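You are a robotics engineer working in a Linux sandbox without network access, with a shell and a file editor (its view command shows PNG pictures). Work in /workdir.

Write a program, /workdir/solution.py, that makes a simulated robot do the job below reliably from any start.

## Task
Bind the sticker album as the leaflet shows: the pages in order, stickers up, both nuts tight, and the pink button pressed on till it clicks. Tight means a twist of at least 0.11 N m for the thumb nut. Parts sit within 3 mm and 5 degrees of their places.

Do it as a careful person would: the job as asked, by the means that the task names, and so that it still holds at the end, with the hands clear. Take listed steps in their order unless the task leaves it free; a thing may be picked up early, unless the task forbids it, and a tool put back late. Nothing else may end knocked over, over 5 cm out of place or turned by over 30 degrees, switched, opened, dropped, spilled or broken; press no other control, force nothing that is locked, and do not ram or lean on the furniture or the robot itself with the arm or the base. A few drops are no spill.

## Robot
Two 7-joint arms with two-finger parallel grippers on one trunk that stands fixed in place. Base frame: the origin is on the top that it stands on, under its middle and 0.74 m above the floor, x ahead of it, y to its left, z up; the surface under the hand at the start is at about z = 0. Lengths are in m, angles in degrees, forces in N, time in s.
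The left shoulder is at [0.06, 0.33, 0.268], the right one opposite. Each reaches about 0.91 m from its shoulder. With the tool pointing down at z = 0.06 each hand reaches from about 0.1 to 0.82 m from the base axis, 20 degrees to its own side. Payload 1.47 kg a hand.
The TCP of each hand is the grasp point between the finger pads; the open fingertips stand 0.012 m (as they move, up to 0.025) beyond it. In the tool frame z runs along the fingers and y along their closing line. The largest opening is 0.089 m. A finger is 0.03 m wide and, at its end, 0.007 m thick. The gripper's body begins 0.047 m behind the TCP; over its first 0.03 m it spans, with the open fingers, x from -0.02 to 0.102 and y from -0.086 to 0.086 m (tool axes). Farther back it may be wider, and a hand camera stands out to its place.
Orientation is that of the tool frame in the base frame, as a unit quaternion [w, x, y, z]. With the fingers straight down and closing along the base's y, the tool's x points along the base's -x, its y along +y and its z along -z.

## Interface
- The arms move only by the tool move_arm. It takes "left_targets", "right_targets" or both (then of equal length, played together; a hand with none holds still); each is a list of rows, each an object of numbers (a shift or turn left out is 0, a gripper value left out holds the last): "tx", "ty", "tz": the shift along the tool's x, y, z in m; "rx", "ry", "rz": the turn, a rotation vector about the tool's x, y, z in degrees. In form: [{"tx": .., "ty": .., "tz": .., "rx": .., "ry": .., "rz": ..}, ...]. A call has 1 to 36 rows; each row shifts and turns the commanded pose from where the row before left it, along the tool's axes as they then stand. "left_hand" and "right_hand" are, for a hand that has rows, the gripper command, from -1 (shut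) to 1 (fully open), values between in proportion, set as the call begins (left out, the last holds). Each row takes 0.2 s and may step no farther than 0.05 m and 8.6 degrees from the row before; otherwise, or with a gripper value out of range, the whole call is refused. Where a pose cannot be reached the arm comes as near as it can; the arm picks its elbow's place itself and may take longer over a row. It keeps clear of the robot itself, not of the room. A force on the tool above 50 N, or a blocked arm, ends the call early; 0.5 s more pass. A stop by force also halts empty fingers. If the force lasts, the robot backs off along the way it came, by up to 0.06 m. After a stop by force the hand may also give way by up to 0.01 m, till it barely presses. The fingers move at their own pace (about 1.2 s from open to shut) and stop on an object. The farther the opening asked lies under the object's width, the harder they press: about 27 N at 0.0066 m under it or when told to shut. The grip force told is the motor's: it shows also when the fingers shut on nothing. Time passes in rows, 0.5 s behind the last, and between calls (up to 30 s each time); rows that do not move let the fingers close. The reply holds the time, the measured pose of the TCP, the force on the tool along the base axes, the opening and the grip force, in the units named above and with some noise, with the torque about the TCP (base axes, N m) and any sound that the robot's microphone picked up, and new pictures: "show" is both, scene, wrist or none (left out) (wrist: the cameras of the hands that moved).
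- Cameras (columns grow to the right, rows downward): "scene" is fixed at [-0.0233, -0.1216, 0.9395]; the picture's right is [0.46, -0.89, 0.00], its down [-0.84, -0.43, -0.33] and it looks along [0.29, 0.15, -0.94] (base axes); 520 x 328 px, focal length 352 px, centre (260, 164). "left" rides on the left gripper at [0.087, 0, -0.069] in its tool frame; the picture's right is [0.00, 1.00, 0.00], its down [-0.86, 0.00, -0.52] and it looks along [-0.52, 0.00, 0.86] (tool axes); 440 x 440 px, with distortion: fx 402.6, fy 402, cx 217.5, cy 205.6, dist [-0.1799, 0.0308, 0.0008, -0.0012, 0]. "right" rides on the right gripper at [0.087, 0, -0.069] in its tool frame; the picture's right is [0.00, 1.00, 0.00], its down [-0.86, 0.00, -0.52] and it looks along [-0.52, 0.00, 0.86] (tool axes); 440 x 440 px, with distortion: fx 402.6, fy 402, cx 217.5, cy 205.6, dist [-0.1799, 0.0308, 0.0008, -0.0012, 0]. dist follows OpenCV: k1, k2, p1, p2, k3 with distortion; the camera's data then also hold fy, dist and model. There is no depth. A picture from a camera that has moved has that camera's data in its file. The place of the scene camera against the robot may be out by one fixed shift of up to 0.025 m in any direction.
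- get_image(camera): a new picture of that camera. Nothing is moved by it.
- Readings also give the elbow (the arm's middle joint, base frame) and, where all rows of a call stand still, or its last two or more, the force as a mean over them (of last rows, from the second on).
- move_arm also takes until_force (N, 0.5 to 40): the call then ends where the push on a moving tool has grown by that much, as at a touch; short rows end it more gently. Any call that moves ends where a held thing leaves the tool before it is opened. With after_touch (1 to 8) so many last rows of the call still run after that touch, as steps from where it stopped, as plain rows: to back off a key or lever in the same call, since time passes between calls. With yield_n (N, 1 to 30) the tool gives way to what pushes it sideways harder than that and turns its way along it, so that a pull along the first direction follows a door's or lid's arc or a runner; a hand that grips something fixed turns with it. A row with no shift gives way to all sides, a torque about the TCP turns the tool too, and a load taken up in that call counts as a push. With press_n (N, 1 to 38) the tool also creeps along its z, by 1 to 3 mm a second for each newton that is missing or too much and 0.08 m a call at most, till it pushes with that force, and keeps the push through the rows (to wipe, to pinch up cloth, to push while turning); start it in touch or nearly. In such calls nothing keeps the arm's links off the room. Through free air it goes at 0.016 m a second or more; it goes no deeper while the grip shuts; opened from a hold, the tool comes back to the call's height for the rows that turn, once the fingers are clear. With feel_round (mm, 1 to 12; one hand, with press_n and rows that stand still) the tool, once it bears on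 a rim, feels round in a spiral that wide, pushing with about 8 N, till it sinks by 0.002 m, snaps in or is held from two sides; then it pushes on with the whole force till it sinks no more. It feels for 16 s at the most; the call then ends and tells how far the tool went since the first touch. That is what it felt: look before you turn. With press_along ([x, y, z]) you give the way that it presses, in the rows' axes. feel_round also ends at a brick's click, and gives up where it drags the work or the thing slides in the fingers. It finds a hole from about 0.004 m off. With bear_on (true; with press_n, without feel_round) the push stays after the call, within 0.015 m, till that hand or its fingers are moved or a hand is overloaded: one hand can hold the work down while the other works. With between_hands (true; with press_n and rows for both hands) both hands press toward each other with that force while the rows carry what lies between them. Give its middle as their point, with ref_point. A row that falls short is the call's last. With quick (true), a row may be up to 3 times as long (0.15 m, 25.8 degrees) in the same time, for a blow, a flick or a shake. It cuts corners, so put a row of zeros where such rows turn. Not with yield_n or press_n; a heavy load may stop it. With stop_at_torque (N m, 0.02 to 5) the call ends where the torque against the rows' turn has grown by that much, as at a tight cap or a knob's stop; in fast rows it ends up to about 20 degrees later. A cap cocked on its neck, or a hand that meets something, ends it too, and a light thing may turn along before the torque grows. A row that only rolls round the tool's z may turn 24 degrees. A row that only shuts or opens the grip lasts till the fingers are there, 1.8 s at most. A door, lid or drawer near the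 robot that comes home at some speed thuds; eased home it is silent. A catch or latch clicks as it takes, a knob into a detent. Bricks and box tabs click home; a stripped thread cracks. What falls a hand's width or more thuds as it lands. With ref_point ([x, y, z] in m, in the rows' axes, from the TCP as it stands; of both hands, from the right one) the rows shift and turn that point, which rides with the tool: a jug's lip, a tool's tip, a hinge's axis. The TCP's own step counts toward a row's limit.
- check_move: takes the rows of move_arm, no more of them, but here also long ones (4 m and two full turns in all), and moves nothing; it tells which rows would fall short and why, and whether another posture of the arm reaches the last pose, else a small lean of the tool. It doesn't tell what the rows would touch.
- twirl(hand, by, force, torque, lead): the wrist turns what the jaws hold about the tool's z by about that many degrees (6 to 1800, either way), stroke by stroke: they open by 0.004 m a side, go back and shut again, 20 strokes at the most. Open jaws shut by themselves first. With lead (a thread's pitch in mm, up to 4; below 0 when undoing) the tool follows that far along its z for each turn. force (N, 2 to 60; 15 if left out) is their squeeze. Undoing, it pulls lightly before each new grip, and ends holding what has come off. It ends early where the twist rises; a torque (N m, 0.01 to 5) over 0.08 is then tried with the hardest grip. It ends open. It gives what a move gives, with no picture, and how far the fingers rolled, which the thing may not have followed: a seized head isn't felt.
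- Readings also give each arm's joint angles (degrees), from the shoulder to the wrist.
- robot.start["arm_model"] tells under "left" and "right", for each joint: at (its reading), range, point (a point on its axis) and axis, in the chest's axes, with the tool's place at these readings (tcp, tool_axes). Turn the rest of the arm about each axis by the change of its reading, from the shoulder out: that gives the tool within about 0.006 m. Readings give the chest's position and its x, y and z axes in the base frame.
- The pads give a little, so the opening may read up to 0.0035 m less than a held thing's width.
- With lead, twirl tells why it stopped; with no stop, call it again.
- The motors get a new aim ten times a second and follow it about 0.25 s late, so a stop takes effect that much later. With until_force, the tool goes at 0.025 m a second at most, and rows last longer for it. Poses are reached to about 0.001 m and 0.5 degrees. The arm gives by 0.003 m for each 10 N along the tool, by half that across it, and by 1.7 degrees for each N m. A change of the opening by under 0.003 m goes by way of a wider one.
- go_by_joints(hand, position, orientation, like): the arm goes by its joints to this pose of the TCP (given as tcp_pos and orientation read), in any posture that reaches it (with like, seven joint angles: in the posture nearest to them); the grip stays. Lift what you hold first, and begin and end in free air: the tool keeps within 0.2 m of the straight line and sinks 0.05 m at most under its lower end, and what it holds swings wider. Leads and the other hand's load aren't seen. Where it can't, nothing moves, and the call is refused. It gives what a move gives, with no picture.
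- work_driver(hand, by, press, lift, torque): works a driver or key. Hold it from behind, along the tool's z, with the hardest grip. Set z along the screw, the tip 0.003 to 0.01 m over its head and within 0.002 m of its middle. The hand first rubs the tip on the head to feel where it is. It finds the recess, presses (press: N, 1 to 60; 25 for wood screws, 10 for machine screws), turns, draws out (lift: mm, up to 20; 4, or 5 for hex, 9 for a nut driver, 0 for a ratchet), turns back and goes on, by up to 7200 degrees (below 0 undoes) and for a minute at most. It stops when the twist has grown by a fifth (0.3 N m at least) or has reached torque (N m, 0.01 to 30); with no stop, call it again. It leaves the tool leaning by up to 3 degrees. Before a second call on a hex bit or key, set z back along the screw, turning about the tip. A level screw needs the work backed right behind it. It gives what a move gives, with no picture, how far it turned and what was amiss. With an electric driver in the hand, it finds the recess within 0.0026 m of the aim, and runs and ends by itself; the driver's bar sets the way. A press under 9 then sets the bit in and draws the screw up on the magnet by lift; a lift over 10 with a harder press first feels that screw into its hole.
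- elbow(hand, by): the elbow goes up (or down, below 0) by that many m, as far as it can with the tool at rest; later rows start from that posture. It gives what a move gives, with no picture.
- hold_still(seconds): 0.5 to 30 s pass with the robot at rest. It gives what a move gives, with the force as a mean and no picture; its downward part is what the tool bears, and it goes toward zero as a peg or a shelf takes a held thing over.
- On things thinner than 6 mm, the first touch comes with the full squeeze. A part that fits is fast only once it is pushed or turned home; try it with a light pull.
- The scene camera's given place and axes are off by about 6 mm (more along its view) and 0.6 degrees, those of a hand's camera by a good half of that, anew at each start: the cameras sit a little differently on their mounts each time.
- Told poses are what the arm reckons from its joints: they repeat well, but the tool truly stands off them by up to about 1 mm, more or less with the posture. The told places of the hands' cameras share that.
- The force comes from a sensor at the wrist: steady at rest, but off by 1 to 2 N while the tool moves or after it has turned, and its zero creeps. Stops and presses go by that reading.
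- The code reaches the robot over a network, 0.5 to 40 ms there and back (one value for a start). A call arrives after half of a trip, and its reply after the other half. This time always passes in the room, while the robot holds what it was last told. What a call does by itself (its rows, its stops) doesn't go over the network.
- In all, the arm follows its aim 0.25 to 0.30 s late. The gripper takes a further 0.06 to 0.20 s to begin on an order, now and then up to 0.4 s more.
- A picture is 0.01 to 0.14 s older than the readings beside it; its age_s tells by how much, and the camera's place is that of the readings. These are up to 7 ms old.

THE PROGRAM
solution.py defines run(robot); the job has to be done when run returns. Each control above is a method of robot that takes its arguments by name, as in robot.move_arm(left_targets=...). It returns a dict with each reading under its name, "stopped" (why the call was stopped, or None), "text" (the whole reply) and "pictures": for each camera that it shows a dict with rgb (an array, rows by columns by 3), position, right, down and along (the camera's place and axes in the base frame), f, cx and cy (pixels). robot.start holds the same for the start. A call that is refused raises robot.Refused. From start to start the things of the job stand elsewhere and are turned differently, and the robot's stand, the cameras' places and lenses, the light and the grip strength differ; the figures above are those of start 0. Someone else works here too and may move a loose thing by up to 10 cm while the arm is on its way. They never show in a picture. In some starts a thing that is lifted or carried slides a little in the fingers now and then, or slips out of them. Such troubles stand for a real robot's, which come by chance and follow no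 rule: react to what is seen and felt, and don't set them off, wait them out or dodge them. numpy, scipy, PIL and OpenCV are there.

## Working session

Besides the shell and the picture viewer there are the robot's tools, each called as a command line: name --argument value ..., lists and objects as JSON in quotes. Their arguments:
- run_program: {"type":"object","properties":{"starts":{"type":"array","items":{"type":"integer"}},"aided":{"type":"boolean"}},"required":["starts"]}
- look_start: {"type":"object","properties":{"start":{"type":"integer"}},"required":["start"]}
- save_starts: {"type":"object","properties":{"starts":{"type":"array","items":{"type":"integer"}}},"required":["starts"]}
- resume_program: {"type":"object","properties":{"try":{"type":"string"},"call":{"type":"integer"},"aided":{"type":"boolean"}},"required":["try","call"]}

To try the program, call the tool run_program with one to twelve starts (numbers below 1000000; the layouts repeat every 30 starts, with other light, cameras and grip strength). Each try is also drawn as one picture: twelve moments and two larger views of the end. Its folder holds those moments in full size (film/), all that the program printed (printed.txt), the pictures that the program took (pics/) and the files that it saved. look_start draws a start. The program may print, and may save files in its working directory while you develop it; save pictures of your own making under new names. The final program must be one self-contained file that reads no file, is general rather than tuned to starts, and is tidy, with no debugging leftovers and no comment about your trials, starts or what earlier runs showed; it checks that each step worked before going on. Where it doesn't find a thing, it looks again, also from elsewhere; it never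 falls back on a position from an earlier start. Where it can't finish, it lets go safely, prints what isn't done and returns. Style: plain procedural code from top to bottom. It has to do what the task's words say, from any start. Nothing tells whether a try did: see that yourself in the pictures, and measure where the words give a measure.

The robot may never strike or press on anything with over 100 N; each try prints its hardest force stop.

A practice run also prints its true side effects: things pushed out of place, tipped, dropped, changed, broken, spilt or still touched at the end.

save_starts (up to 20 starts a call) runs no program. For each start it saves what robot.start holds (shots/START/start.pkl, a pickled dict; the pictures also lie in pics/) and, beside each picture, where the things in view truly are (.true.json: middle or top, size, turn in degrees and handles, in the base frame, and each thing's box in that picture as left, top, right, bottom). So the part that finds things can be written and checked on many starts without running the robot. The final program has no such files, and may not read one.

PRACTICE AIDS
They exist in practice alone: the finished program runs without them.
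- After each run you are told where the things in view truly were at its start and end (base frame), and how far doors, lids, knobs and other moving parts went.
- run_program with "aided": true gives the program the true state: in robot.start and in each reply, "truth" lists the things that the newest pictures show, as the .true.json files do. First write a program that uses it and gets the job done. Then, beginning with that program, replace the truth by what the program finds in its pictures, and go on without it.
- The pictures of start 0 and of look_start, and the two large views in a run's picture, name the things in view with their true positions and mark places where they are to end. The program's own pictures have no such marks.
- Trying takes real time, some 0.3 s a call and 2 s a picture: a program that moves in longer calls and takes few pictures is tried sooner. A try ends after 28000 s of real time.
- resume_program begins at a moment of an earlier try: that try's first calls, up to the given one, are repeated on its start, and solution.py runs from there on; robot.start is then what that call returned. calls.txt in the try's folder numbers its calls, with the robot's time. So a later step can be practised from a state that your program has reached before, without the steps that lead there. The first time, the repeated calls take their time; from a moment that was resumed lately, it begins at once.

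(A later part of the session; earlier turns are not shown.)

```bash
cd /workdir; cat > dev/lib.py <<'E'
import numpy as np, cv2
from PIL import Image
from scipy.spatial.transform import Rotation as Rot
DOWN = np.diag([-1.0, 1.0, -1.0])
S = {}
def Rz(a): return Rot.from_euler('z', a, degrees=True).as_matrix()
def Ry(a): return Rot.from_euler('y', a, degrees=True).as_matrix()
def Rx(a): return Rot.from_euler('x', a, degrees=True).as_matrix()
def pose(h):
    r = S['r']; q = r[h + '_orientation']
    return np.array(r[h + '_tcp_pos']), Rot.from_quat([q[1], q[2], q[3], q[0]]).as_matrix()
def rows_to(p0, R0, p1, R1, step=0.04, turn=8.0):
    rv = Rot.from_matrix(R0.T @ R1).as_rotvec(degrees=True)
    n = int(max(1, np.ceil(np.linalg.norm(p1 - p0) / step), np.ceil(np.linalg.norm(rv) / turn)))
    out = []; R = R0; dR = Rot.from_rotvec(rv / n, degrees=True).as_matrix()
    for i in range(n):
        t = R.T @ (p1 - p0) / n
        out.append(dict(tx=t[0], ty=t[1], tz=t[2], rx=rv[0] / n, ry=rv[1] / n, rz=rv[2] / n))
        R = R @ dR
    return [{k: float(v) for k, v in r.items()} for r in out]
def arm(h, rows, grip=None, **kw):
    a = {h + '_targets': rows}
    if grip is not None: a[h + '_hand'] = grip
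    S['r'] = S['robot'].move_arm(**a, **kw)
    return S['r']
def go(h, p, R=None, grip=None, step=0.04, **kw):
    p0, R0 = pose(h)
    R = R0 if R is None else R
    rows = rows_to(p0, R0, np.array(p, float), R, step)
    while len(rows) > 36:
        arm(h, rows[:36], grip); rows = rows[36:]
    r = arm(h, rows, grip, **kw)
    return r
def rep(h, tag=''):
    r = S['r']
    print(tag, 't=%.1f' % r['clock'], r[h + '_tcp_pos'], r[h + '_orientation'], 'F', r[h + '_wrist_force'], 'T', r[h + '_torque'], 'gap', r[h + '_finger_gap'], r[h + '_gripper_force'], 'J', r[h + '_joint angles'], 'stop', r['stopped'])
def cam_at(h, campos, R, **kw):
    p = np.array(campos) - R @ np.array([0.087, 0, -0.069])
    return go(h, p, R, **kw)
E
cat > dev/e1.py <<'E'
def run(robot):
    S['robot'] = robot; S['r'] = robot.start
    print(list(robot.start.keys()))
    print([m for m in dir(robot) if not m.startswith('_')])
    go('right', [0.3, -0.35, 0.3])
    R = Ry(-20) @ DOWN
    for y in (0.15, 0.03, -0.09):
        for (x, z) in ((0.42, 0.34), (0.37, 0.24)):
            r = cam_at('left', [x, y, z], R, show='wrist'); rep('left')
    print(r['text']); print({k: v for k, v in r.items() if k not in ('text', 'pictures', 'truth')})
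    print({k: v for k, v in r['pictures']['left'].items() if k != 'rgb'})
    R = DOWN
    for t in ([0.322, 0.061], [0.432, 0.061], [0.207, 0.061], [0.321, 0.286], [0.382, 0.178], [0.328, 0.156]):
        r = go('left', [t[0] + 0.0, t[1], 0.09], R, show='wrist'); rep('left')
    r = robot.get_image(camera='left')
    print(r.keys())
E
cat dev/lib.py dev/e1.py > solution.py
```

```text
(no output)
```

run_program --starts '[0]' --aided true

```text
start 0: the program ran to its end; ended at 27 s after 14 calls; force stops 0; side effects: pressed on wallx- with the arm or base; picture: runs/004_start0/film.png
truly, at the start (base frame, m): sticker page middle [0.322, -0.164, 0.018], turned -90.0 degrees; sticker page middle [0.421, 0.286, 0.018], turned -90.0 degrees; sticker page middle [0.222, -0.164, 0.018], turned -90.0 degrees; sticker page middle [0.221, 0.286, 0.018], turned -90.0 degrees; sticker page middle [0.422, -0.164, 0.018], turned -90.0 degrees; sticker page middle [0.321, 0.286, 0.018], turned -90.0 degrees; album cover middle [0.432, 0.061, 0.021], turned -90.0 degrees; spine bar middle [0.207, 0.061, 0.02], turned -90.0 degrees; thumb nut middle [0.382, 0.178, 0.016], turned -52.0 degrees; thumb nut middle [0.396, 0.381, 0.007], turned 34.0 degrees; press button middle [0.328, 0.156, 0.015], turned 109.0 degrees; album back middle [0.322, 0.061, 0.027], turned -90.0 degrees; cream project board middle [0.322, 0.061, 0.009], turned -90.0 degrees; sticker album leaflet middle [0.608, 0.032, 0.133], turned -88.0 degrees
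truly, at the end (base frame, m): sticker page middle [0.322, -0.164, 0.018], turned -90.0 degrees; sticker page middle [0.421, 0.286, 0.018], turned -90.0 degrees; sticker page middle [0.222, -0.164, 0.018], turned -90.0 degrees; sticker page middle [0.221, 0.286, 0.018], turned -90.0 degrees; sticker page middle [0.422, -0.164, 0.018], turned -90.0 degrees; sticker page middle [0.321, 0.286, 0.018], turned -90.0 degrees; album cover middle [0.432, 0.061, 0.021], turned -90.0 degrees; spine bar middle [0.207, 0.061, 0.02], turned -90.0 degrees; thumb nut middle [0.382, 0.178, 0.016], turned -52.0 degrees; press button middle [0.328, 0.156, 0.015], turned 109.0 degrees; album back middle [0.322, 0.061, 0.027], turned -90.0 degrees; cream project board middle [0.322, 0.061, 0.009], turned -90.0 degrees; sticker album leaflet middle [0.608, 0.032, 0.133], turned -88.0 degrees
trunk or arm so far: 170 N
stops so far: 1
{'stopped': None, 'clock': 13.5, 'left_tcp_pos': [0.4761, -0.0899, 0.2046], 'left_orientation': [0.172, -0.001, 0.985, -0.001], 'left_wrist_force': [-0.4, -0.5, 0.0], 'left_torque': [0.05, -0.04, 0.03], 'left_finger_gap': 0.0888, 'left_gripper_force': 0.0, 'left_joint angles': [30.8, 16.7, 21.0, 105.1, -28.0, 49.5, -113.0], 'left_elbow': [0.1632, 0.2472, 0.535], 'right_tcp_pos': [0.3519, -0.1821, 0.3256], 'right_orientation': [-0.001, -0.004, 1.0, -0.006], 'right_wrist_force': [0.3, 0.3, -0.2], 'right_torque': [-0.04, 0.05, 0.0], 'right_finger_gap': 0.0888, 'right_gripper_force': 0.0, 'right_joint angles': [58.0, -32.5, -22.9, 127.8, -12.7, 83.3, -140.4], 'right_elbow': [0.0162, -0.44, 0.541], "left joints allow a turn about the tool's z of": [70.0, -90.0], 'the right forearm leant on something, up to 21 N': '', 'chest position': [-0.0001, -0.0001, 0.2679],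 'chest axes': [[1.0, 0.0, 0.0], [0.0, 1.0, -0.0001], [0.0, 0.0001, 1.0]], 'hardest press of base, trunk or arm so far': '170 N', 'stops so far': 1}
{'position': array([ 0.3702, -0.0896,  0.2403]), 'right': array([-0.0018,  1.    , -0.0031]), 'down': array([0.6308, 0.0034, 0.7759]), 'along': array([ 7.759e-01, -6.000e-04, -6.308e-01]), 'f': 402.6, 'cx': 217.5, 'cy': 205.6, 'fy': 402.0, 'dist': array([-0.1799,  0.0308,  0.0008, -0.0012,  0.    ]), 'model': 'radial', 'age_s': 0.035}
 t=16.3 [0.3215, 0.0607, 0.0906] [0.003, 0.0, 1.0, 0.001] F [0.0, -0.3, -0.1] T [0.04, -0.01, -0.01] gap 0.0888 0.1 J [23.6, -4.6, 22.5, 147.2, 2.5, 36.9, -135.9] stop None
 t=18.2 [0.4311, 0.0604, 0.0895] [-0.002, 0.001, 1.0, -0.002] F [0.1, 0.0, 0.0] T [0.01, 0.01, -0.01] gap 0.0888 0.1 J [18.5, 10.4, 17.6, 129.8, -4.4, 40.4, -141.0] stop None
 t=20.1 [0.207, 0.0615, 0.0898] [0.001, 0.001, 1.0, 0.002] F [0.0, 0.1, -0.1] T [-0.01, 0.0, -0.01] gap 0.0888 0.0 J [34.3, -19.6, 29.3, 160.0, 15.1, 38.4, -129.8] stop None
 t=22.8 [0.3213, 0.2863, 0.0894] [0.0, 0.001, 1.0, 0.002] F [-0.2, -0.3, 0.0] T [0.04, -0.04, -0.01] gap 0.0888 0.1 J [12.2, -27.3, -3.1, 168.0, -2.5, 39.4, -168.7] stop None
 t=25.0 [0.3819, 0.1797, 0.0908] [0.001, -0.001, 1.0, -0.001] F [-0.1, 0.0, 0.2] T [0.0, -0.02, 0.0] gap 0.0888 0.0 J [20.1, -8.0, 5.0, 151.2, 1.3, 36.7, -155.9] stop None
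 t=26.7 [0.3288, 0.155, 0.0897] [0.001, -0.001, 1.0, -0.001] F [0.0, -0.2, -0.1] T [0.03, 0.0, 0.0] gap 0.0888 0.0 J [24.4, -14.7, 9.2, 157.8, 4.0, 36.7, -149.9] stop None
dict_keys(['stopped', 'text', 'taken', 'truth', 'pictures'])
```

```bash
cd /workdir; ls runs/004_start0 runs/004_start0/pics; cat runs/004_start0/printed.txt | cut -c1-900 | head -60; cat runs/004_start0/calls.txt | cut -c1-200
```

```text
runs/004_start0:
calls.txt
film
film.png
pics
printed.txt
solution.py

runs/004_start0/pics:
000_left.json
000_left.png
000_right.json
000_right.png
000_scene.json
000_scene.png
002_left.json
002_left.png
003_left.json
003_left.png
004_left.json
004_left.png
006_left.json
006_left.png
007_left.json
007_left.png
008_left.json
008_left.png
010_left.json
010_left.png
011_left.json
011_left.png
012_left.json
012_left.png
014_left.json
014_left.png
015_left.json
015_left.png
016_left.json
016_left.png
018_left.json
018_left.png
['stopped', 'text', 'clock', 'left_tcp_pos', 'left_orientation', 'left_wrist_force', 'left_torque', 'left_finger_gap', 'left_gripper_force', 'left_joint angles', 'left_elbow', 'right_tcp_pos', 'right_orientation', 'right_wrist_force', 'right_torque', 'right_finger_gap', 'right_gripper_force', 'right_joint angles', 'right_elbow', 'chest position', 'chest axes', 'truth', 'pictures', 'arm_model']
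['Refused', 'start']
 t=2.7 [0.5254, 0.1504, 0.3052] [0.172, -0.001, 0.985, -0.001] F [-0.1, 0.0, -0.3] T [-0.01, -0.02, 0.01] gap 0.0888 0.0 J [59.9, -11.7, -33.2, 120.4, -18.9, 52.7, -144.4] stop None
 t=4.7 [0.4758, 0.1507, 0.2056] [0.175, 0.0, 0.984, 0.002] F [-0.2, -0.1, -0.1] T [0.01, -0.02, 0.01] gap 0.0888 0.1 J [56.8, -14.4, -30.0, 139.7, -27.2, 37.5, -134.0] stop None
 t=7.0 [0.5255, 0.0303, 0.3038] [0.175, 0.0, 0.984, 0.002] F [0.0, -0.2, -0.2] T [0.01, 0.01, 0.02] gap 0.0888 0.2 J [61.7, 2.3, -25.2, 107.6, -13.6, 54.8, -137.0] stop None
 t=8.9 [0.4747, 0.0296, 0.2053] [0.172, 0.002, 0.985, -0.002] F [-0.2, 0.0, 0.0] T [-0.02, 0.0, 0.01] gap 0.0888 0.0 J [62.1, -0.1, -22.4, 126.3, -19.5, 39.8, -127.1] stop None
 t=10.7 [0.5249, -0.09, 0.3053] [0.175, -0.001, 0.985, -0.001] F [0.1, -0.1, -0.2] T [0.0, 0.03, 0.01] gap 0.0888 0.1 J [65.6, 19.4, -23.0, 86.3, -7.5, 61.5, -132.4] stop None
 t=13.5 [0.4761, -0.0899, 0.2046] [0.172, -0.001, 0.985, -0.001] F [-0.4, -0.5, 0.0] T [0.05, -0.04, 0.03] gap 0.0888 0.0 J [30.8, 16.7, 21.0, 105.1, -28.0, 49.5, -113.0] stop None
clock: 13.5
left_tcp_pos: [0.4761, -0.0899, 0.2046]
left_orientation: [0.172, -0.001, 0.985, -0.001]
left_wrist_force: [-0.4, -0.5, 0.0]
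left_torque: [0.05, -0.04, 0.03]
left_finger_gap: 0.0888
left_gripper_force: 0.0
left_joint angles: [30.8, 16.7, 21.0, 105.1, -28.0, 49.5, -113.0]
left_elbow: [0.1632, 0.2472, 0.535]
right_tcp_pos: [0.3519, -0.1821, 0.3256]
right_orientation: [-0.001, -0.004, 1.0, -0.006]
right_wrist_force: [0.3, 0.3, -0.2]
right_torque: [-0.04, 0.05, 0.0]
right_finger_gap: 0.0888
right_gripper_force: 0.0
right_joint angles: [58.0, -32.5, -22.9, 127.8, -12.7, 83.3, -140.4]
right_elbow: [0.0162, -0.44, 0.541]
left joints allow a turn about the tool's z of: [70.0, -90.0]
the right forearm leant on something, up to 21 N
chest position: [-0.0001, -0.0001, 0.2679]
chest axes: [[1.0, 0.0, 0.0], [0.0, 1.0, -0.0001], [0.0, 0.0001, 1.0]]
hardest press of base, trunk or arm so far: 170 N
stops so far: 1
{'stopped': None, 'clock': 13.5, 'left_tcp_pos': [0.4761, -0.0899, 0.2046], 'left_orientation': [0.172, -0.001, 0.985, -0.001], 'left_wrist_force': [-0.4, -0.5, 0.0], 'left_torque': [0.05, -0.04, 0.03], 'left_finger_gap': 0.0888, 'left_gripper_force': 0.0, 'left_joint angles': [30.8, 16.7, 21.0, 105.1, -28.0, 49.5, -113.0], 'left_elbow': [0.1632, 0.2472, 0.535], 'right_tcp_pos': [0.3519, -0.1821, 0.3256], 'right_orientation': [-0.001, -0.004, 1.0, -0.006], 'right_wrist_force': [0.3, 0.3, -0.2], 'right_torque': [-0.04, 0.05, 0.0], 'right_finger_gap': 0.0888, 'right_gripper_force': 0.0, 'right_joint angles': [58.0, -32.5, -22.9, 127.8, -12.7, 83.3, -140.4], 'right_elbow': [0.0162, -0.44, 0.541], "left joints allow a turn about the tool's z of": [70.0, -90.0], 'the right forearm leant on something, up to 21 N': '', 'chest position': [-0.0001, -0.0001, 0.2679], 'chest axes': [[1.0, 0.0, 0.0]
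{'position': array([ 0.3702, -0.0896,  0.2403]), 'right': array([-0.0018,  1.    , -0.0031]), 'down': array([0.6308, 0.0034, 0.7759]), 'along': array([ 7.759e-01, -6.000e-04, -6.308e-01]), 'f': 402.6, 'cx': 217.5, 'cy': 205.6, 'fy': 402.0, 'dist': array([-0.1799,  0.0308,  0.0008, -0.0012,  0.    ]), 'model': 'radial', 'age_s': 0.035}
 t=16.3 [0.3215, 0.0607, 0.0906] [0.003, 0.0, 1.0, 0.001] F [0.0, -0.3, -0.1] T [0.04, -0.01, -0.01] gap 0.0888 0.1 J [23.6, -4.6, 22.5, 147.2, 2.5, 36.9, -135.9] stop None
 t=18.2 [0.4311, 0.0604, 0.0895] [-0.002, 0.001, 1.0, -0.002] F [0.1, 0.0, 0.0] T [0.01, 0.01, -0.01] gap 0.0888 0.1 J [18.5, 10.4, 17.6, 129.8, -4.4, 40.4, -141.0] stop None
 t=20.1 [0.207, 0.0615, 0.0898] [0.001, 0.001, 1.0, 0.002] F [0.0, 0.1, -0.1] T [-0.01, 0.0, -0.01] gap 0.0888 0.0 J [34.3, -19.6, 29.3, 160.0, 15.1, 38.4, -129.8] stop None
 t=22.8 [0.3213, 0.2863, 0.0894] [0.0, 0.001, 1.0, 0.002] F [-0.2, -0.3, 0.0] T [0.04, -0.04, -0.01] gap 0.0888 0.1 J [12.2, -27.3, -3.1, 168.0, -2.5, 39.4, -168.7] stop None
 t=25.0 [0.3819, 0.1797, 0.0908] [0.001, -0.001, 1.0, -0.001] F [-0.1, 0.0, 0.2] T [0.0, -0.02, 0.0] gap 0.0888 0.0 J [20.1, -8.0, 5.0, 151.2, 1.3, 36.7, -155.9] stop None
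 t=26.7 [0.3288, 0.155, 0.0897] [0.001, -0.001, 1.0, -0.001] F [0.0, -0.2, -0.1] T [0.03, 0.0, 0.0] gap 0.0888 0.0 J [24.4, -14.7, 9.2, 157.8, 4.0, 36.7, -149.9] stop None
dict_keys(['stopped', 'text', 'taken', 'truth', 'pictures'])
1 1.0 s move_arm
2 2.7 s move_arm
3 4.7 s move_arm
4 7.0 s move_arm
5 8.9 s move_arm
6 10.7 s move_arm
7 13.5 s move_arm
8 16.3 s move_arm
9 18.2 s move_arm
10 20.1 s move_arm
11 22.8 s move_arm
12 25.0 s move_arm
13 26.7 s move_arm
14 26.8 s get_image
```

View /workdir/runs/004_start0/film.png

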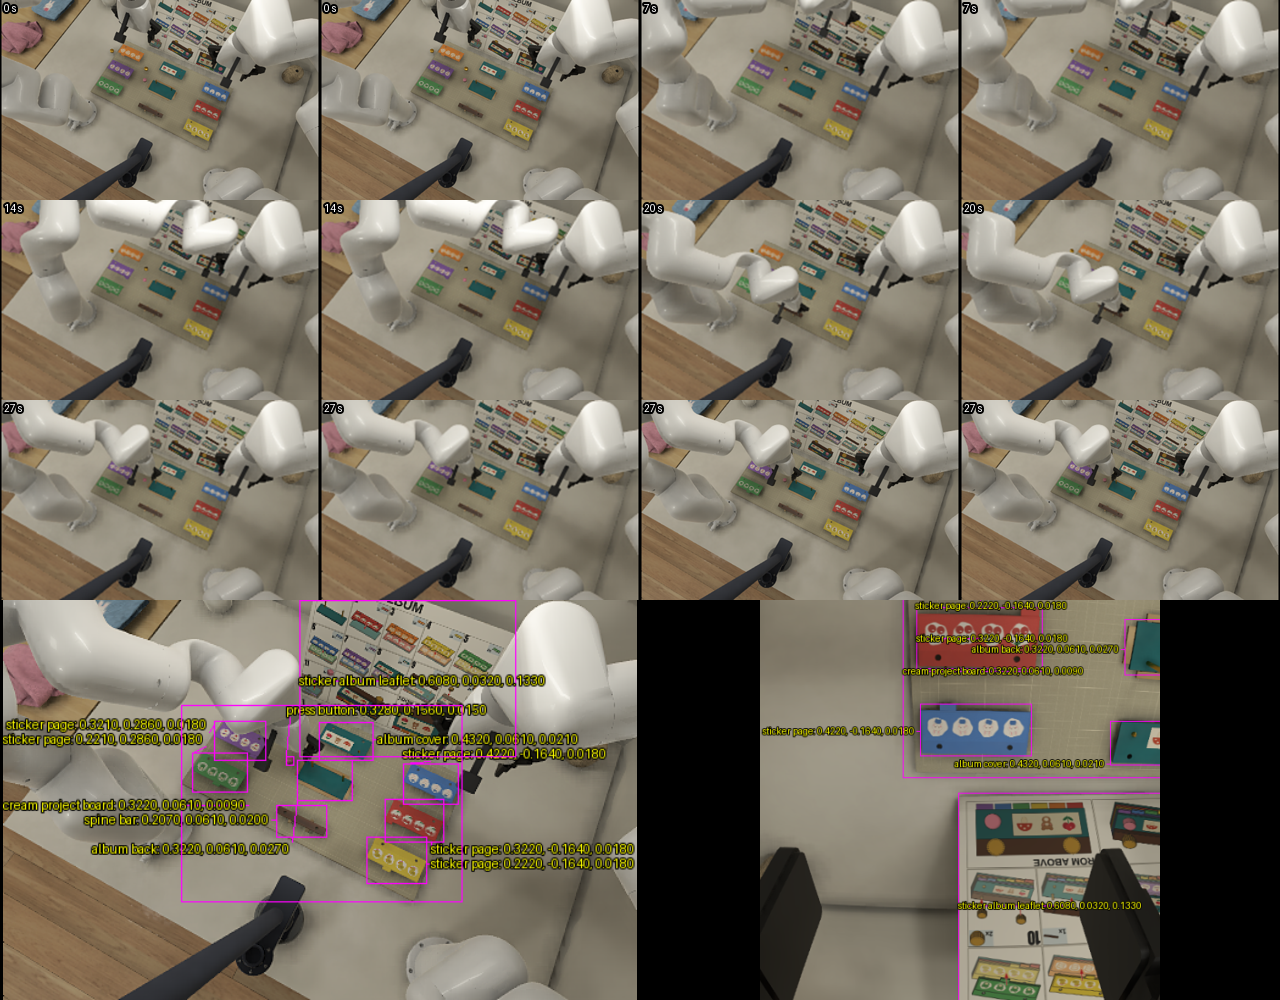

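```bash
cd /workdir; cat > dev/m.py <<'E'
import sys,numpy as np,cv2,glob
from PIL import Image
# usage: m.py out cols scale rot files...
out,cols,sc,rot=sys.argv[1],int(sys.argv[2]),float(sys.argv[3]),int(sys.argv[4])
ims=[]
for f in sys.argv[5:]:
    im=np.array(Image.open(f).convert('RGB'))
    if rot: im=np.ascontiguousarray(im[::-1,::-1])
    im=cv2.resize(im,None,fx=sc,fy=sc,interpolation=cv2.INTER_CUBIC if sc>1 else cv2.INTER_AREA)
    cv2.putText(im,f.split('/')[-1][:-4],(5,16),0,0.5,(255,255,0),1)
    ims.append(im)
H=max(i.shape[0] for i in ims);W=max(i.shape[1] for i in ims)
ims=[np.pad(i,((0,H-i.shape[0]),(0,W-i.shape[1]),(0,0))) for i in ims]
while len(ims)%cols: ims.append(ims[0]*0)
Image.fromarray(np.vstack([np.hstack(ims[i:i+cols]) for i in range(0,len(ims),cols)])).save(out)
E
P=runs/004_start0/pics; python3 dev/m.py out/a.png 3 1.4 1 $P/002_left.png $P/004_left.png $P/007_left.png $P/003_left.png $P/006_left.png $P/008_left.png;  python3 dev/m.py out/b.png 3 1.4 1 $P/010_left.png $P/011_left.png $P/012_left.png $P/014_left.png $P/015_left.png $P/016_left.png
```

```text
(no output)
```

View /workdir/out/a.png

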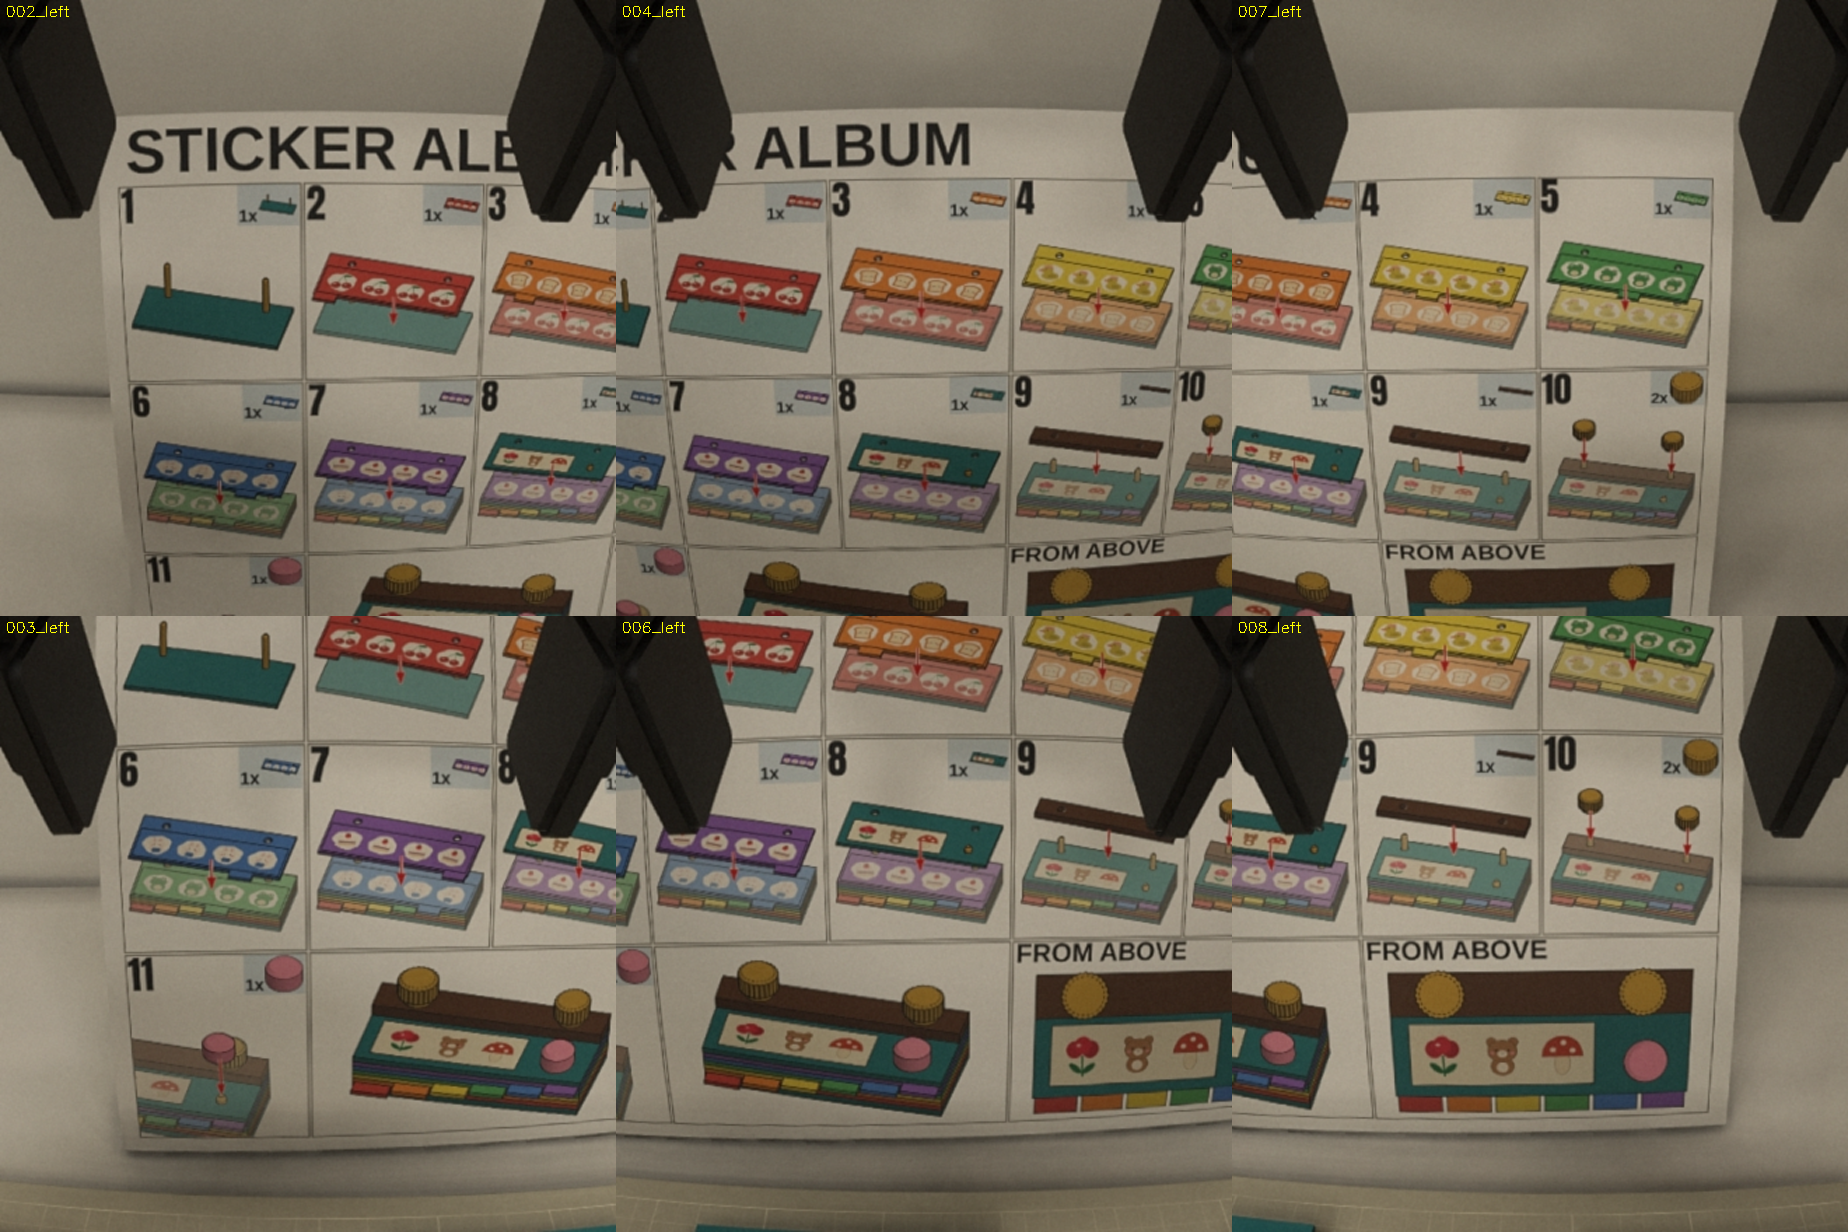

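View /workdir/out/b.png

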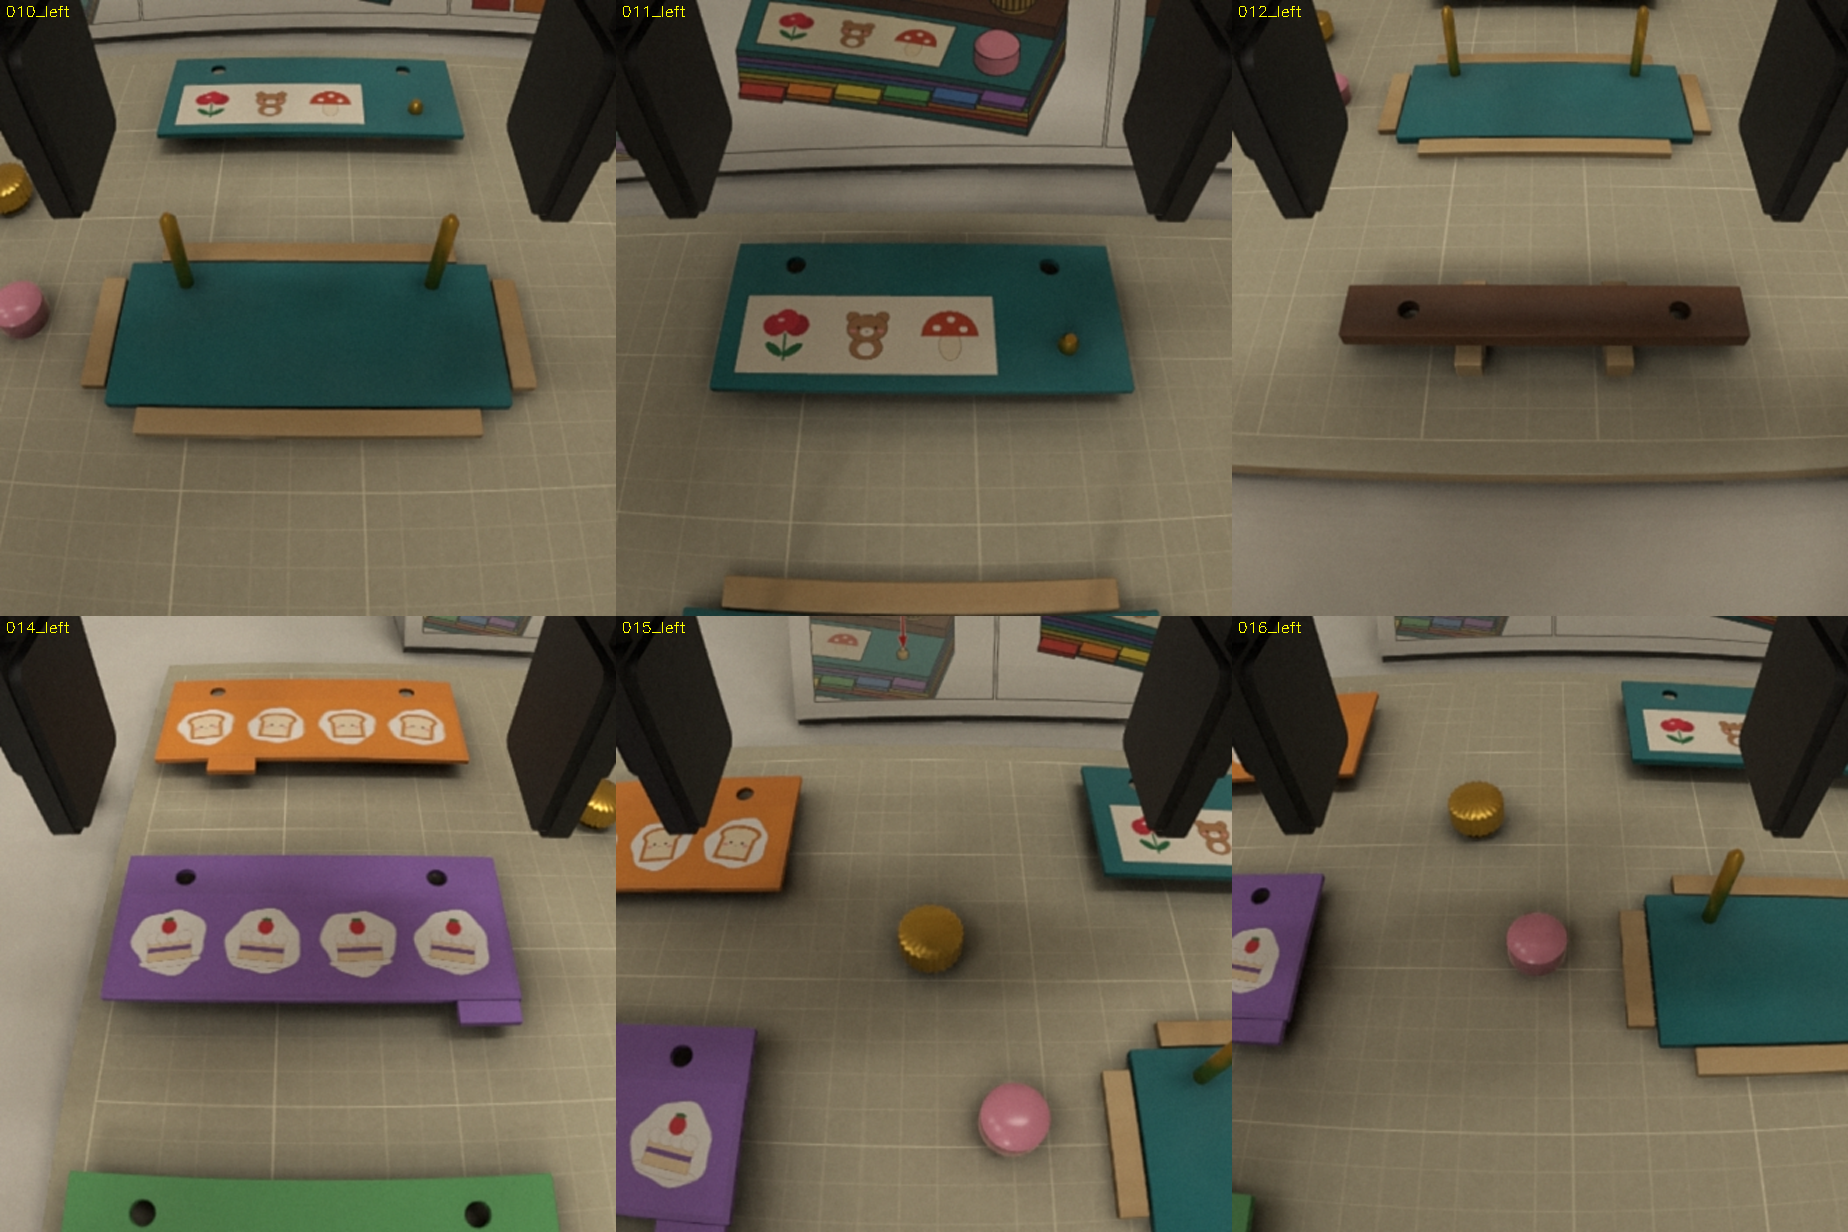

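```bash
cd /workdir; cat > dev/geo.py <<'E'
import numpy as np, cv2, json, pickle
from PIL import Image
def load(f):
    c=json.load(open(f[:-4]+'.json')); c={k:(np.array(v) if isinstance(v,list) else v) for k,v in c.items()}
    c['rgb']=np.array(Image.open(f).convert('RGB')); return c
def proj(c,P):
    d=np.asarray(P,float)-c['position']; z=d@c['along']; z=np.where(z>1e-3,z,np.nan); x=d@c['right']/z; y=d@c['down']/z
    if 'dist' in c:
        k1,k2,p1,p2,k3=c['dist']; r=x*x+y*y; r=np.where(r>1.2,np.nan,r); g=1+k1*r+k2*r*r+k3*r**3
        x,y=x*g+2*p1*x*y+p2*(r+2*x*x), y*g+p1*(r+2*y*y)+2*p2*x*y
    return np.stack([c['f']*x+c['cx'],c.get('fy',c['f'])*y+c['cy']],-1)
def ortho(c,x0,x1,y0,y1,z,res):
    X,Y=np.meshgrid(np.arange(x1,x0,-res),np.arange(y1,y0,-res),indexing='ij')
    uv=np.nan_to_num(proj(c,np.stack([X,Y,X*0+z],-1)),nan=-99).astype(np.float32)
    return cv2.remap(c['rgb'],uv[...,0],uv[...,1],cv2.INTER_CUBIC)
E
cat > dev/w.py <<'E'
import sys; sys.path.insert(0,'dev')
from geo import *
ims=[]
for s in (0,9,12,15):
    d=pickle.load(open(f'shots/{s}/start.pkl','rb'))
    im=ortho(d['scene'],-0.2,0.9,-0.7,0.7,0,0.002)
    for y in np.arange(-0.6,0.61,0.1): cv2.line(im,(int((0.7-y)/0.002),0),(int((0.7-y)/0.002),550),(255,255,0) if abs(y)>1e-6 else (255,0,0),1)
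    for x in np.arange(-0.1,0.9,0.1): cv2.line(im,(0,int((0.9-x)/0.002)),(700,int((0.9-x)/0.002)),(255,255,0) if abs(x)>1e-6 else (255,0,0),1)
    ims.append(im)
Image.fromarray(np.vstack([np.hstack(ims[:2]),np.hstack(ims[2:])])).save('out/a.png')
for s in range(30):
    d=pickle.load(open(f'shots/{s}/start.pkl','rb'))
    print(s,d['left_joint angles'],d['right_joint angles'],d['right_elbow'],d['left_orientation'], d['left']['f'],d['left']['cx'],d['left']['cy'],d['left']['dist'][0],d['right']['f'])
E
python3 dev/w.py
```

```text
Traceback (most recent call last):
  File "/workdir/dev/w.py", line 6, in <module>
    im=ortho(d['scene'],-0.2,0.9,-0.7,0.7,0,0.002)
             ~^^^^^^^^^
KeyError: 'scene'
```

View /workdir/out/a.png

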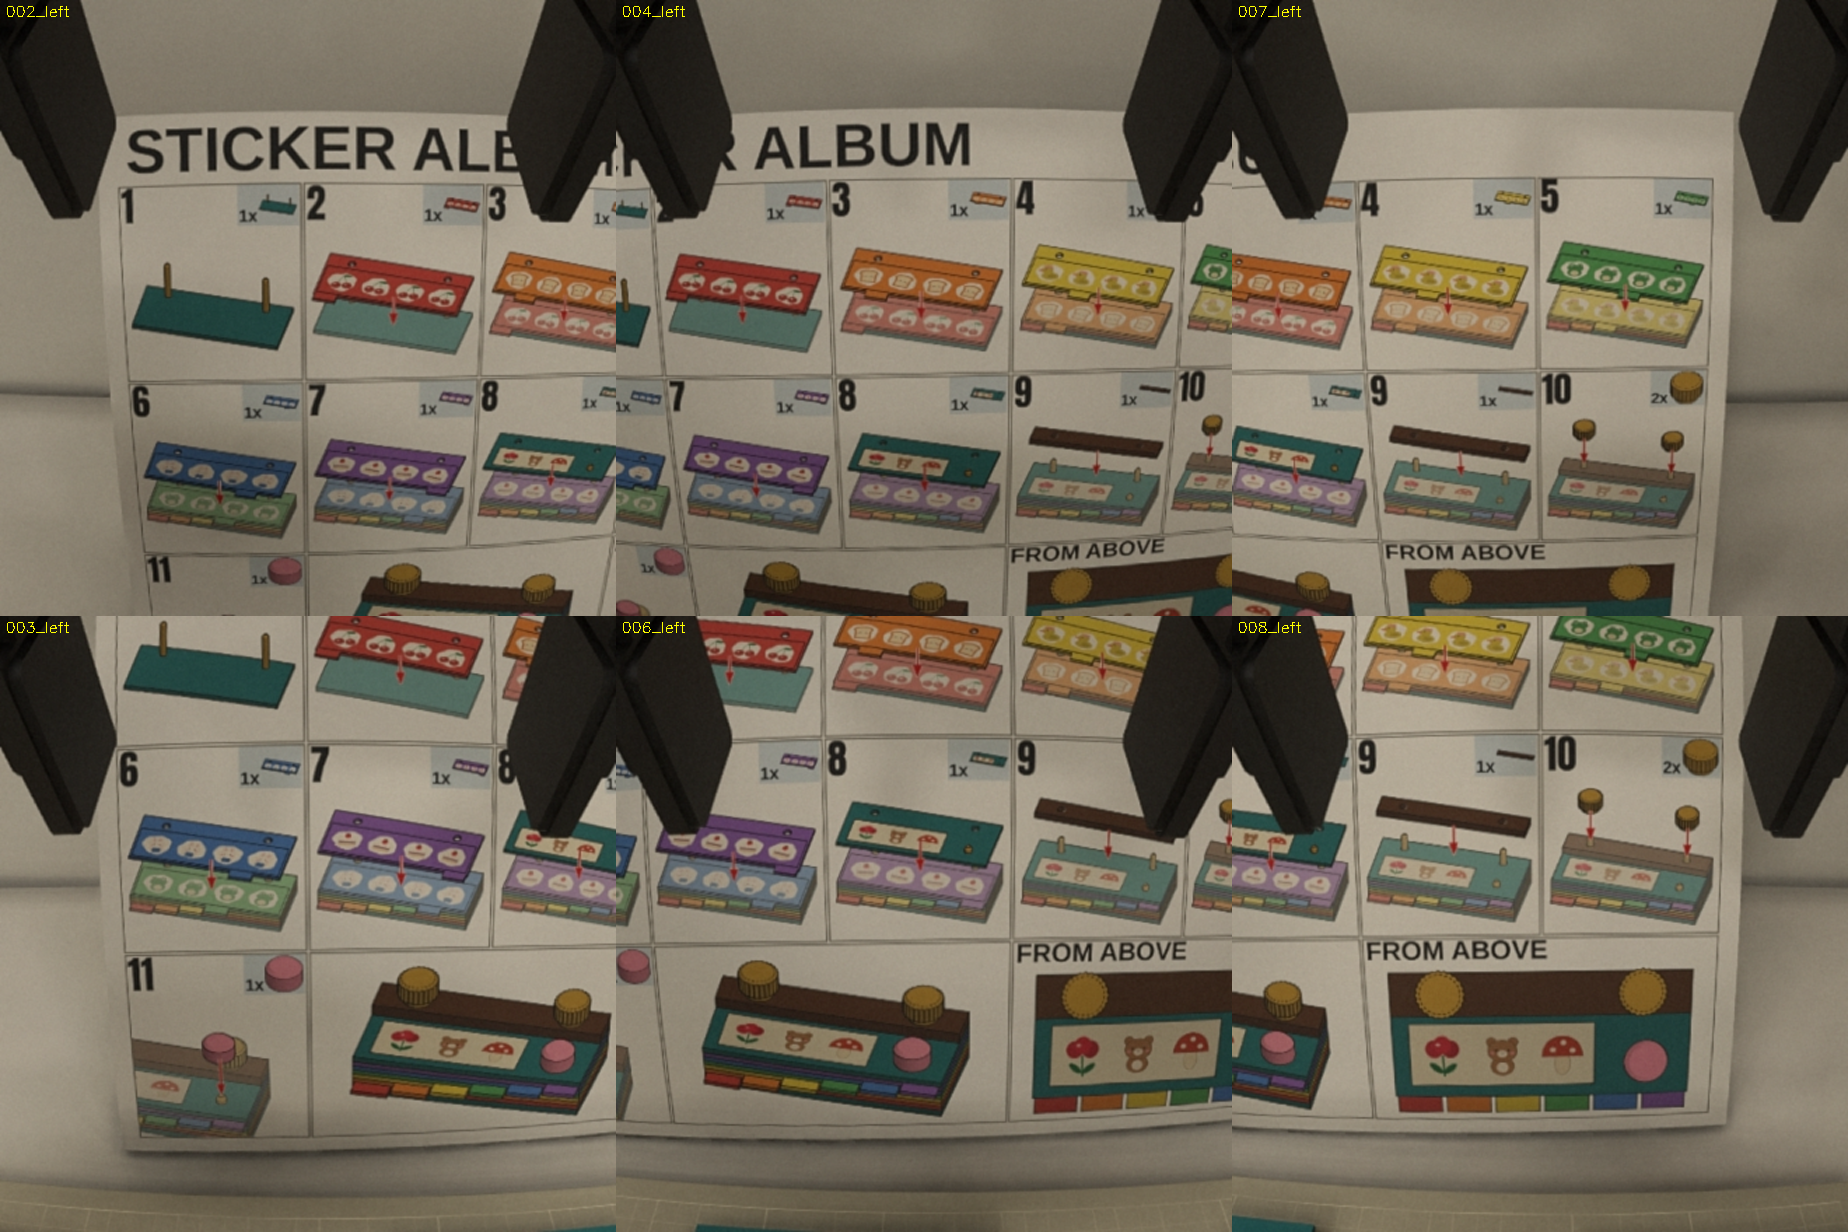

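```bash
cd /workdir; sed -i "s/d\['scene'\]/d['pictures']['scene']/; s/d\['left'\]/d['pictures']['left']/g; s/d\['right'\]/d['pictures']['right']/g" dev/w.py; python3 dev/w.py
```

```text
0 [61.8, -32.1, -24.7, 126.0, -12.9, 83.9, -138.0] [60.1, -27.8, -22.8, 123.8, -10.5, 82.3, -138.9] [0.031, -0.4219, 0.55] [0.0, -0.001, 1.0, 0.0] 402.6 217.5 205.6 -0.1799 402.6
1 [34.5, -9.0, 5.8, 111.3, 1.0, 77.4, -140.0] [76.2, -38.4, -44.1, 124.8, -25.8, 85.4, -138.8] [0.059, -0.487, 0.521] [0.001, -0.001, 1.0, -0.002] 402.6 217.5 205.6 -0.1799 402.6
2 [19.2, 14.8, 20.5, 89.9, -5.3, 76.2, -139.7] [-61.6, -27.6, 27.3, 119.2, 12.3, 85.7, 141.9] [0.0371, -0.2359, 0.5489] [0.0, 0.0, 1.0, 0.0] 402.6 217.5 205.6 -0.1799 402.6
3 [34.7, -9.3, 5.4, 112.9, 1.0, 76.3, -140.2] [51.2, -40.5, -30.2, 131.9, -19.1, 84.8, -150.9] [-0.0169, -0.4678, 0.52] [0.0, 0.0, 1.0, -0.001] 402.6 217.5 205.6 -0.1799 402.6
4 [26.9, -4.2, 3.1, 118.5, 0.0, 65.8, -150.2] [49.6, -29.3, -26.0, 122.2, -12.6, 84.5, -152.5] [0.012, -0.423, 0.5471] [0.0, 0.002, 1.0, 0.002] 402.6 217.5 205.6 -0.1799 402.6
5 [60.6, -20.7, -22.0, 122.5, -7.8, 77.0, -138.2] [28.3, -22.0, -8.5, 123.1, -3.1, 78.8, -158.9] [0.0091, -0.3659, 0.5592] [-0.001, 0.0, 1.0, 0.001] 402.6 217.5 205.6 -0.1799 402.6
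6 [44.9, -17.8, -8.2, 122.8, -2.6, 74.9, -142.3] [62.7, -24.8, -36.0, 125.7, -14.8, 75.2, -146.8] [0.0491, -0.419, 0.5518] [0.0, 0.0, 1.0, 0.001] 402.6 217.5 205.6 -0.1799 402.6
7 [64.8, -12.1, -35.9, 123.5, -7.7, 66.5, -147.5] [33.2, -20.2, -12.4, 130.7, -4.5, 68.9, -156.8] [0.022, -0.3683, 0.5612] [0.0, 0.001, 1.0, 0.0] 402.6 217.5 205.6 -0.1799 402.6
8 [29.0, -18.7, -7.4, 124.6, -2.4, 74.0, -157.3] [50.0, -15.8, -23.8, 123.2, -6.6, 71.5, -150.9] [0.055, -0.369, 0.5629] [0.0, 0.0, 1.0, 0.0] 402.6 217.5 205.6 -0.1799 402.6
9 [62.9, -33.9, -34.7, 120.4, -18.5, 88.5, -146.3] [74.8, -13.3, -44.8, 123.1, -10.1, 66.7, -145.2] [0.0877, -0.37, 0.562] [0.0, -0.002, 1.0, -0.001] 402.6 217.5 205.6 -0.1799 402.6
10 [35.3, -9.8, 4.3, 108.9, 0.8, 80.8, -140.6] [66.0, -37.3, -37.5, 124.7, -21.7, 86.7, -144.1] [0.031, -0.475, 0.5259] [0.001, 0.0, 1.0, -0.001] 402.6 217.5 205.6 -0.1799 402.6
11 [60.9, -22.3, -22.1, 119.0, -8.3, 81.9, -138.5] [57.8, -30.1, -21.5, 123.7, -10.6, 84.7, -139.9] [0.0211, -0.429, 0.5462] [0.0, -0.001, 1.0, 0.0] 402.6 217.5 205.6 -0.1799 402.6
12 [39.4, -15.0, -14.3, 121.6, -3.9, 73.0, -153.2] [66.2, -23.4, -39.1, 127.2, -15.3, 72.0, -145.7] [0.059, -0.4149, 0.5529] [0.0, -0.001, 1.0, 0.0] 402.6 217.5 205.6 -0.1799 402.6
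13 [48.4, -15.6, -10.1, 118.0, -2.7, 77.4, -140.8] [53.2, -21.0, -28.9, 129.0, -10.6, 69.9, -150.4] [0.043, -0.3951, 0.558] [-0.001, 0.001, 1.0, 0.0] 402.6 217.5 205.6 -0.1799 402.6
14 [46.5, -27.3, -23.6, 121.9, -10.7, 83.4, -153.5] [46.2, -16.2, -21.3, 126.2, -6.2, 69.1, -152.1] [0.0501, -0.3679, 0.5628] [0.001, 0.0, 1.0, 0.0] 402.6 217.5 205.6 -0.1799 402.6
15 [32.5, -9.7, 7.0, 118.5, 1.2, 71.0, -141.0] [35.0, -34.0, -18.1, 125.5, -10.0, 87.2, -159.6] [-0.0309, -0.413, 0.539] [0.0, 0.0, 1.0, 0.0] 402.6 217.5 205.6 -0.1799 402.6
16 [49.2, -23.3, -13.6, 122.3, -5.5, 80.5, -142.5] [56.0, -12.9, -27.6, 119.3, -6.2, 72.1, -149.0] [0.0688, -0.3601, 0.5642] [0.0, 0.0, 1.0, 0.0] 402.6 217.5 205.6 -0.1799 402.6
17 [40.6, -7.4, 0.9, 107.4, 0.1, 80.0, -138.5] [53.5, -37.3, -29.8, 125.2, -17.4, 88.3, -150.4] [-0.0028, -0.4591, 0.5291] [0.0, -0.001, 1.0, 0.0] 402.6 217.5 205.6 -0.1799 402.6
18 [46.6, -24.6, -24.3, 129.0, -10.4, 74.0, -152.9] [34.3, -19.0, -12.6, 129.4, -4.4, 69.2, -156.2] [0.0279, -0.3662, 0.5619] [-0.001, 0.0, 1.0, 0.001] 402.6 217.5 205.6 -0.1799 402.6
19 [51.3, -7.6, -21.6, 117.8, -3.0, 69.3, -149.1] [44.4, -33.9, -13.3, 126.6, -7.4, 86.6, -146.2] [-0.018, -0.4229, 0.5402] [0.0, 0.0, 1.0, 0.0] 402.6 217.5 205.6 -0.1799 402.6
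20 [61.6, -30.3, -24.3, 125.6, -12.0, 82.5, -138.0] [36.4, -6.7, -7.6, 119.7, -0.9, 66.9, -150.8] [0.078, -0.3251, 0.5649] [0.001, -0.002, 1.0, -0.001] 402.6 217.5 205.6 -0.1799 402.6
21 [28.3, -3.4, 2.5, 114.8, 0.2, 68.5, -149.1] [39.6, -23.4, -25.9, 130.2, -10.5, 71.3, -161.0] [0.0189, -0.3938, 0.5561] [0.001, -0.002, 1.0, 0.0] 402.6 217.5 205.6 -0.1799 402.6
22 [24.8, 9.1, 16.4, 93.5, -2.6, 77.7, -138.4] [-58.2, -36.1, 47.1, 133.0, 26.6, 75.0, 155.4] [0.0168, -0.1871, 0.526] [0.0, 0.0, 1.0, 0.0] 402.6 217.5 205.6 -0.1799 402.6
23 [31.6, -6.9, 9.9, 112.2, 1.2, 74.7, -139.1] [41.7, -29.1, -22.2, 132.1, -11.0, 75.5, -155.2] [-0.0022, -0.4111, 0.5482] [0.0, 0.002, 1.0, 0.001] 402.6 217.5 205.6 -0.1799 402.6
24 [59.8, -20.3, -21.4, 123.5, -7.6, 75.8, -138.1] [20.0, -23.0, -2.5, 127.0, -1.0, 76.0, -162.0] [-0.0009, -0.355, 0.558] [0.0, -0.003, 1.0, 0.001] 402.6 217.5 205.6 -0.1799 402.6
25 [40.1, -10.0, -12.6, 120.1, -2.3, 69.7, -151.5] [60.4, -18.9, -33.1, 123.5, -10.7, 72.8, -148.1] [0.0589, -0.3902, 0.5602] [0.0, 0.0, 1.0, 0.0] 402.6 217.5 205.6 -0.1799 402.6
26 [56.8, -9.8, -27.0, 115.8, -4.7, 73.1, -148.4] [50.0, -15.3, -23.8, 124.0, -6.5, 70.2, -150.8] [0.056, -0.367, 0.563] [0.0, 0.0, 1.0, 0.0] 402.6 217.5 205.6 -0.1799 402.6
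27 [30.7, 12.5, 12.9, 91.4, -2.8, 76.4, -136.1] [-63.8, -18.9, 38.8, 120.2, 12.1, 75.1, 150.3] [0.0649, -0.2651, 0.5587] [0.0, 0.0, 1.0, 0.0] 402.6 217.5 205.6 -0.1799 402.6
28 [61.6, -29.2, -24.1, 123.8, -11.5, 83.5, -138.3] [53.1, -24.4, -29.7, 130.6, -12.5, 71.2, -150.4] [0.0329, -0.4089, 0.5541] [-0.001, 0.0, 1.0, 0.001] 402.6 217.5 205.6 -0.1799 402.6
29 [9.5, 24.6, 28.4, 82.4, -11.6, 76.0, -141.4] [51.9, -37.9, -30.4, 131.6, -18.2, 82.6, -150.6] [-0.008, -0.4599, 0.5269] [-0.001, 0.0, 1.0, -0.001] 402.6 217.5 205.6 -0.1799 402.6
```

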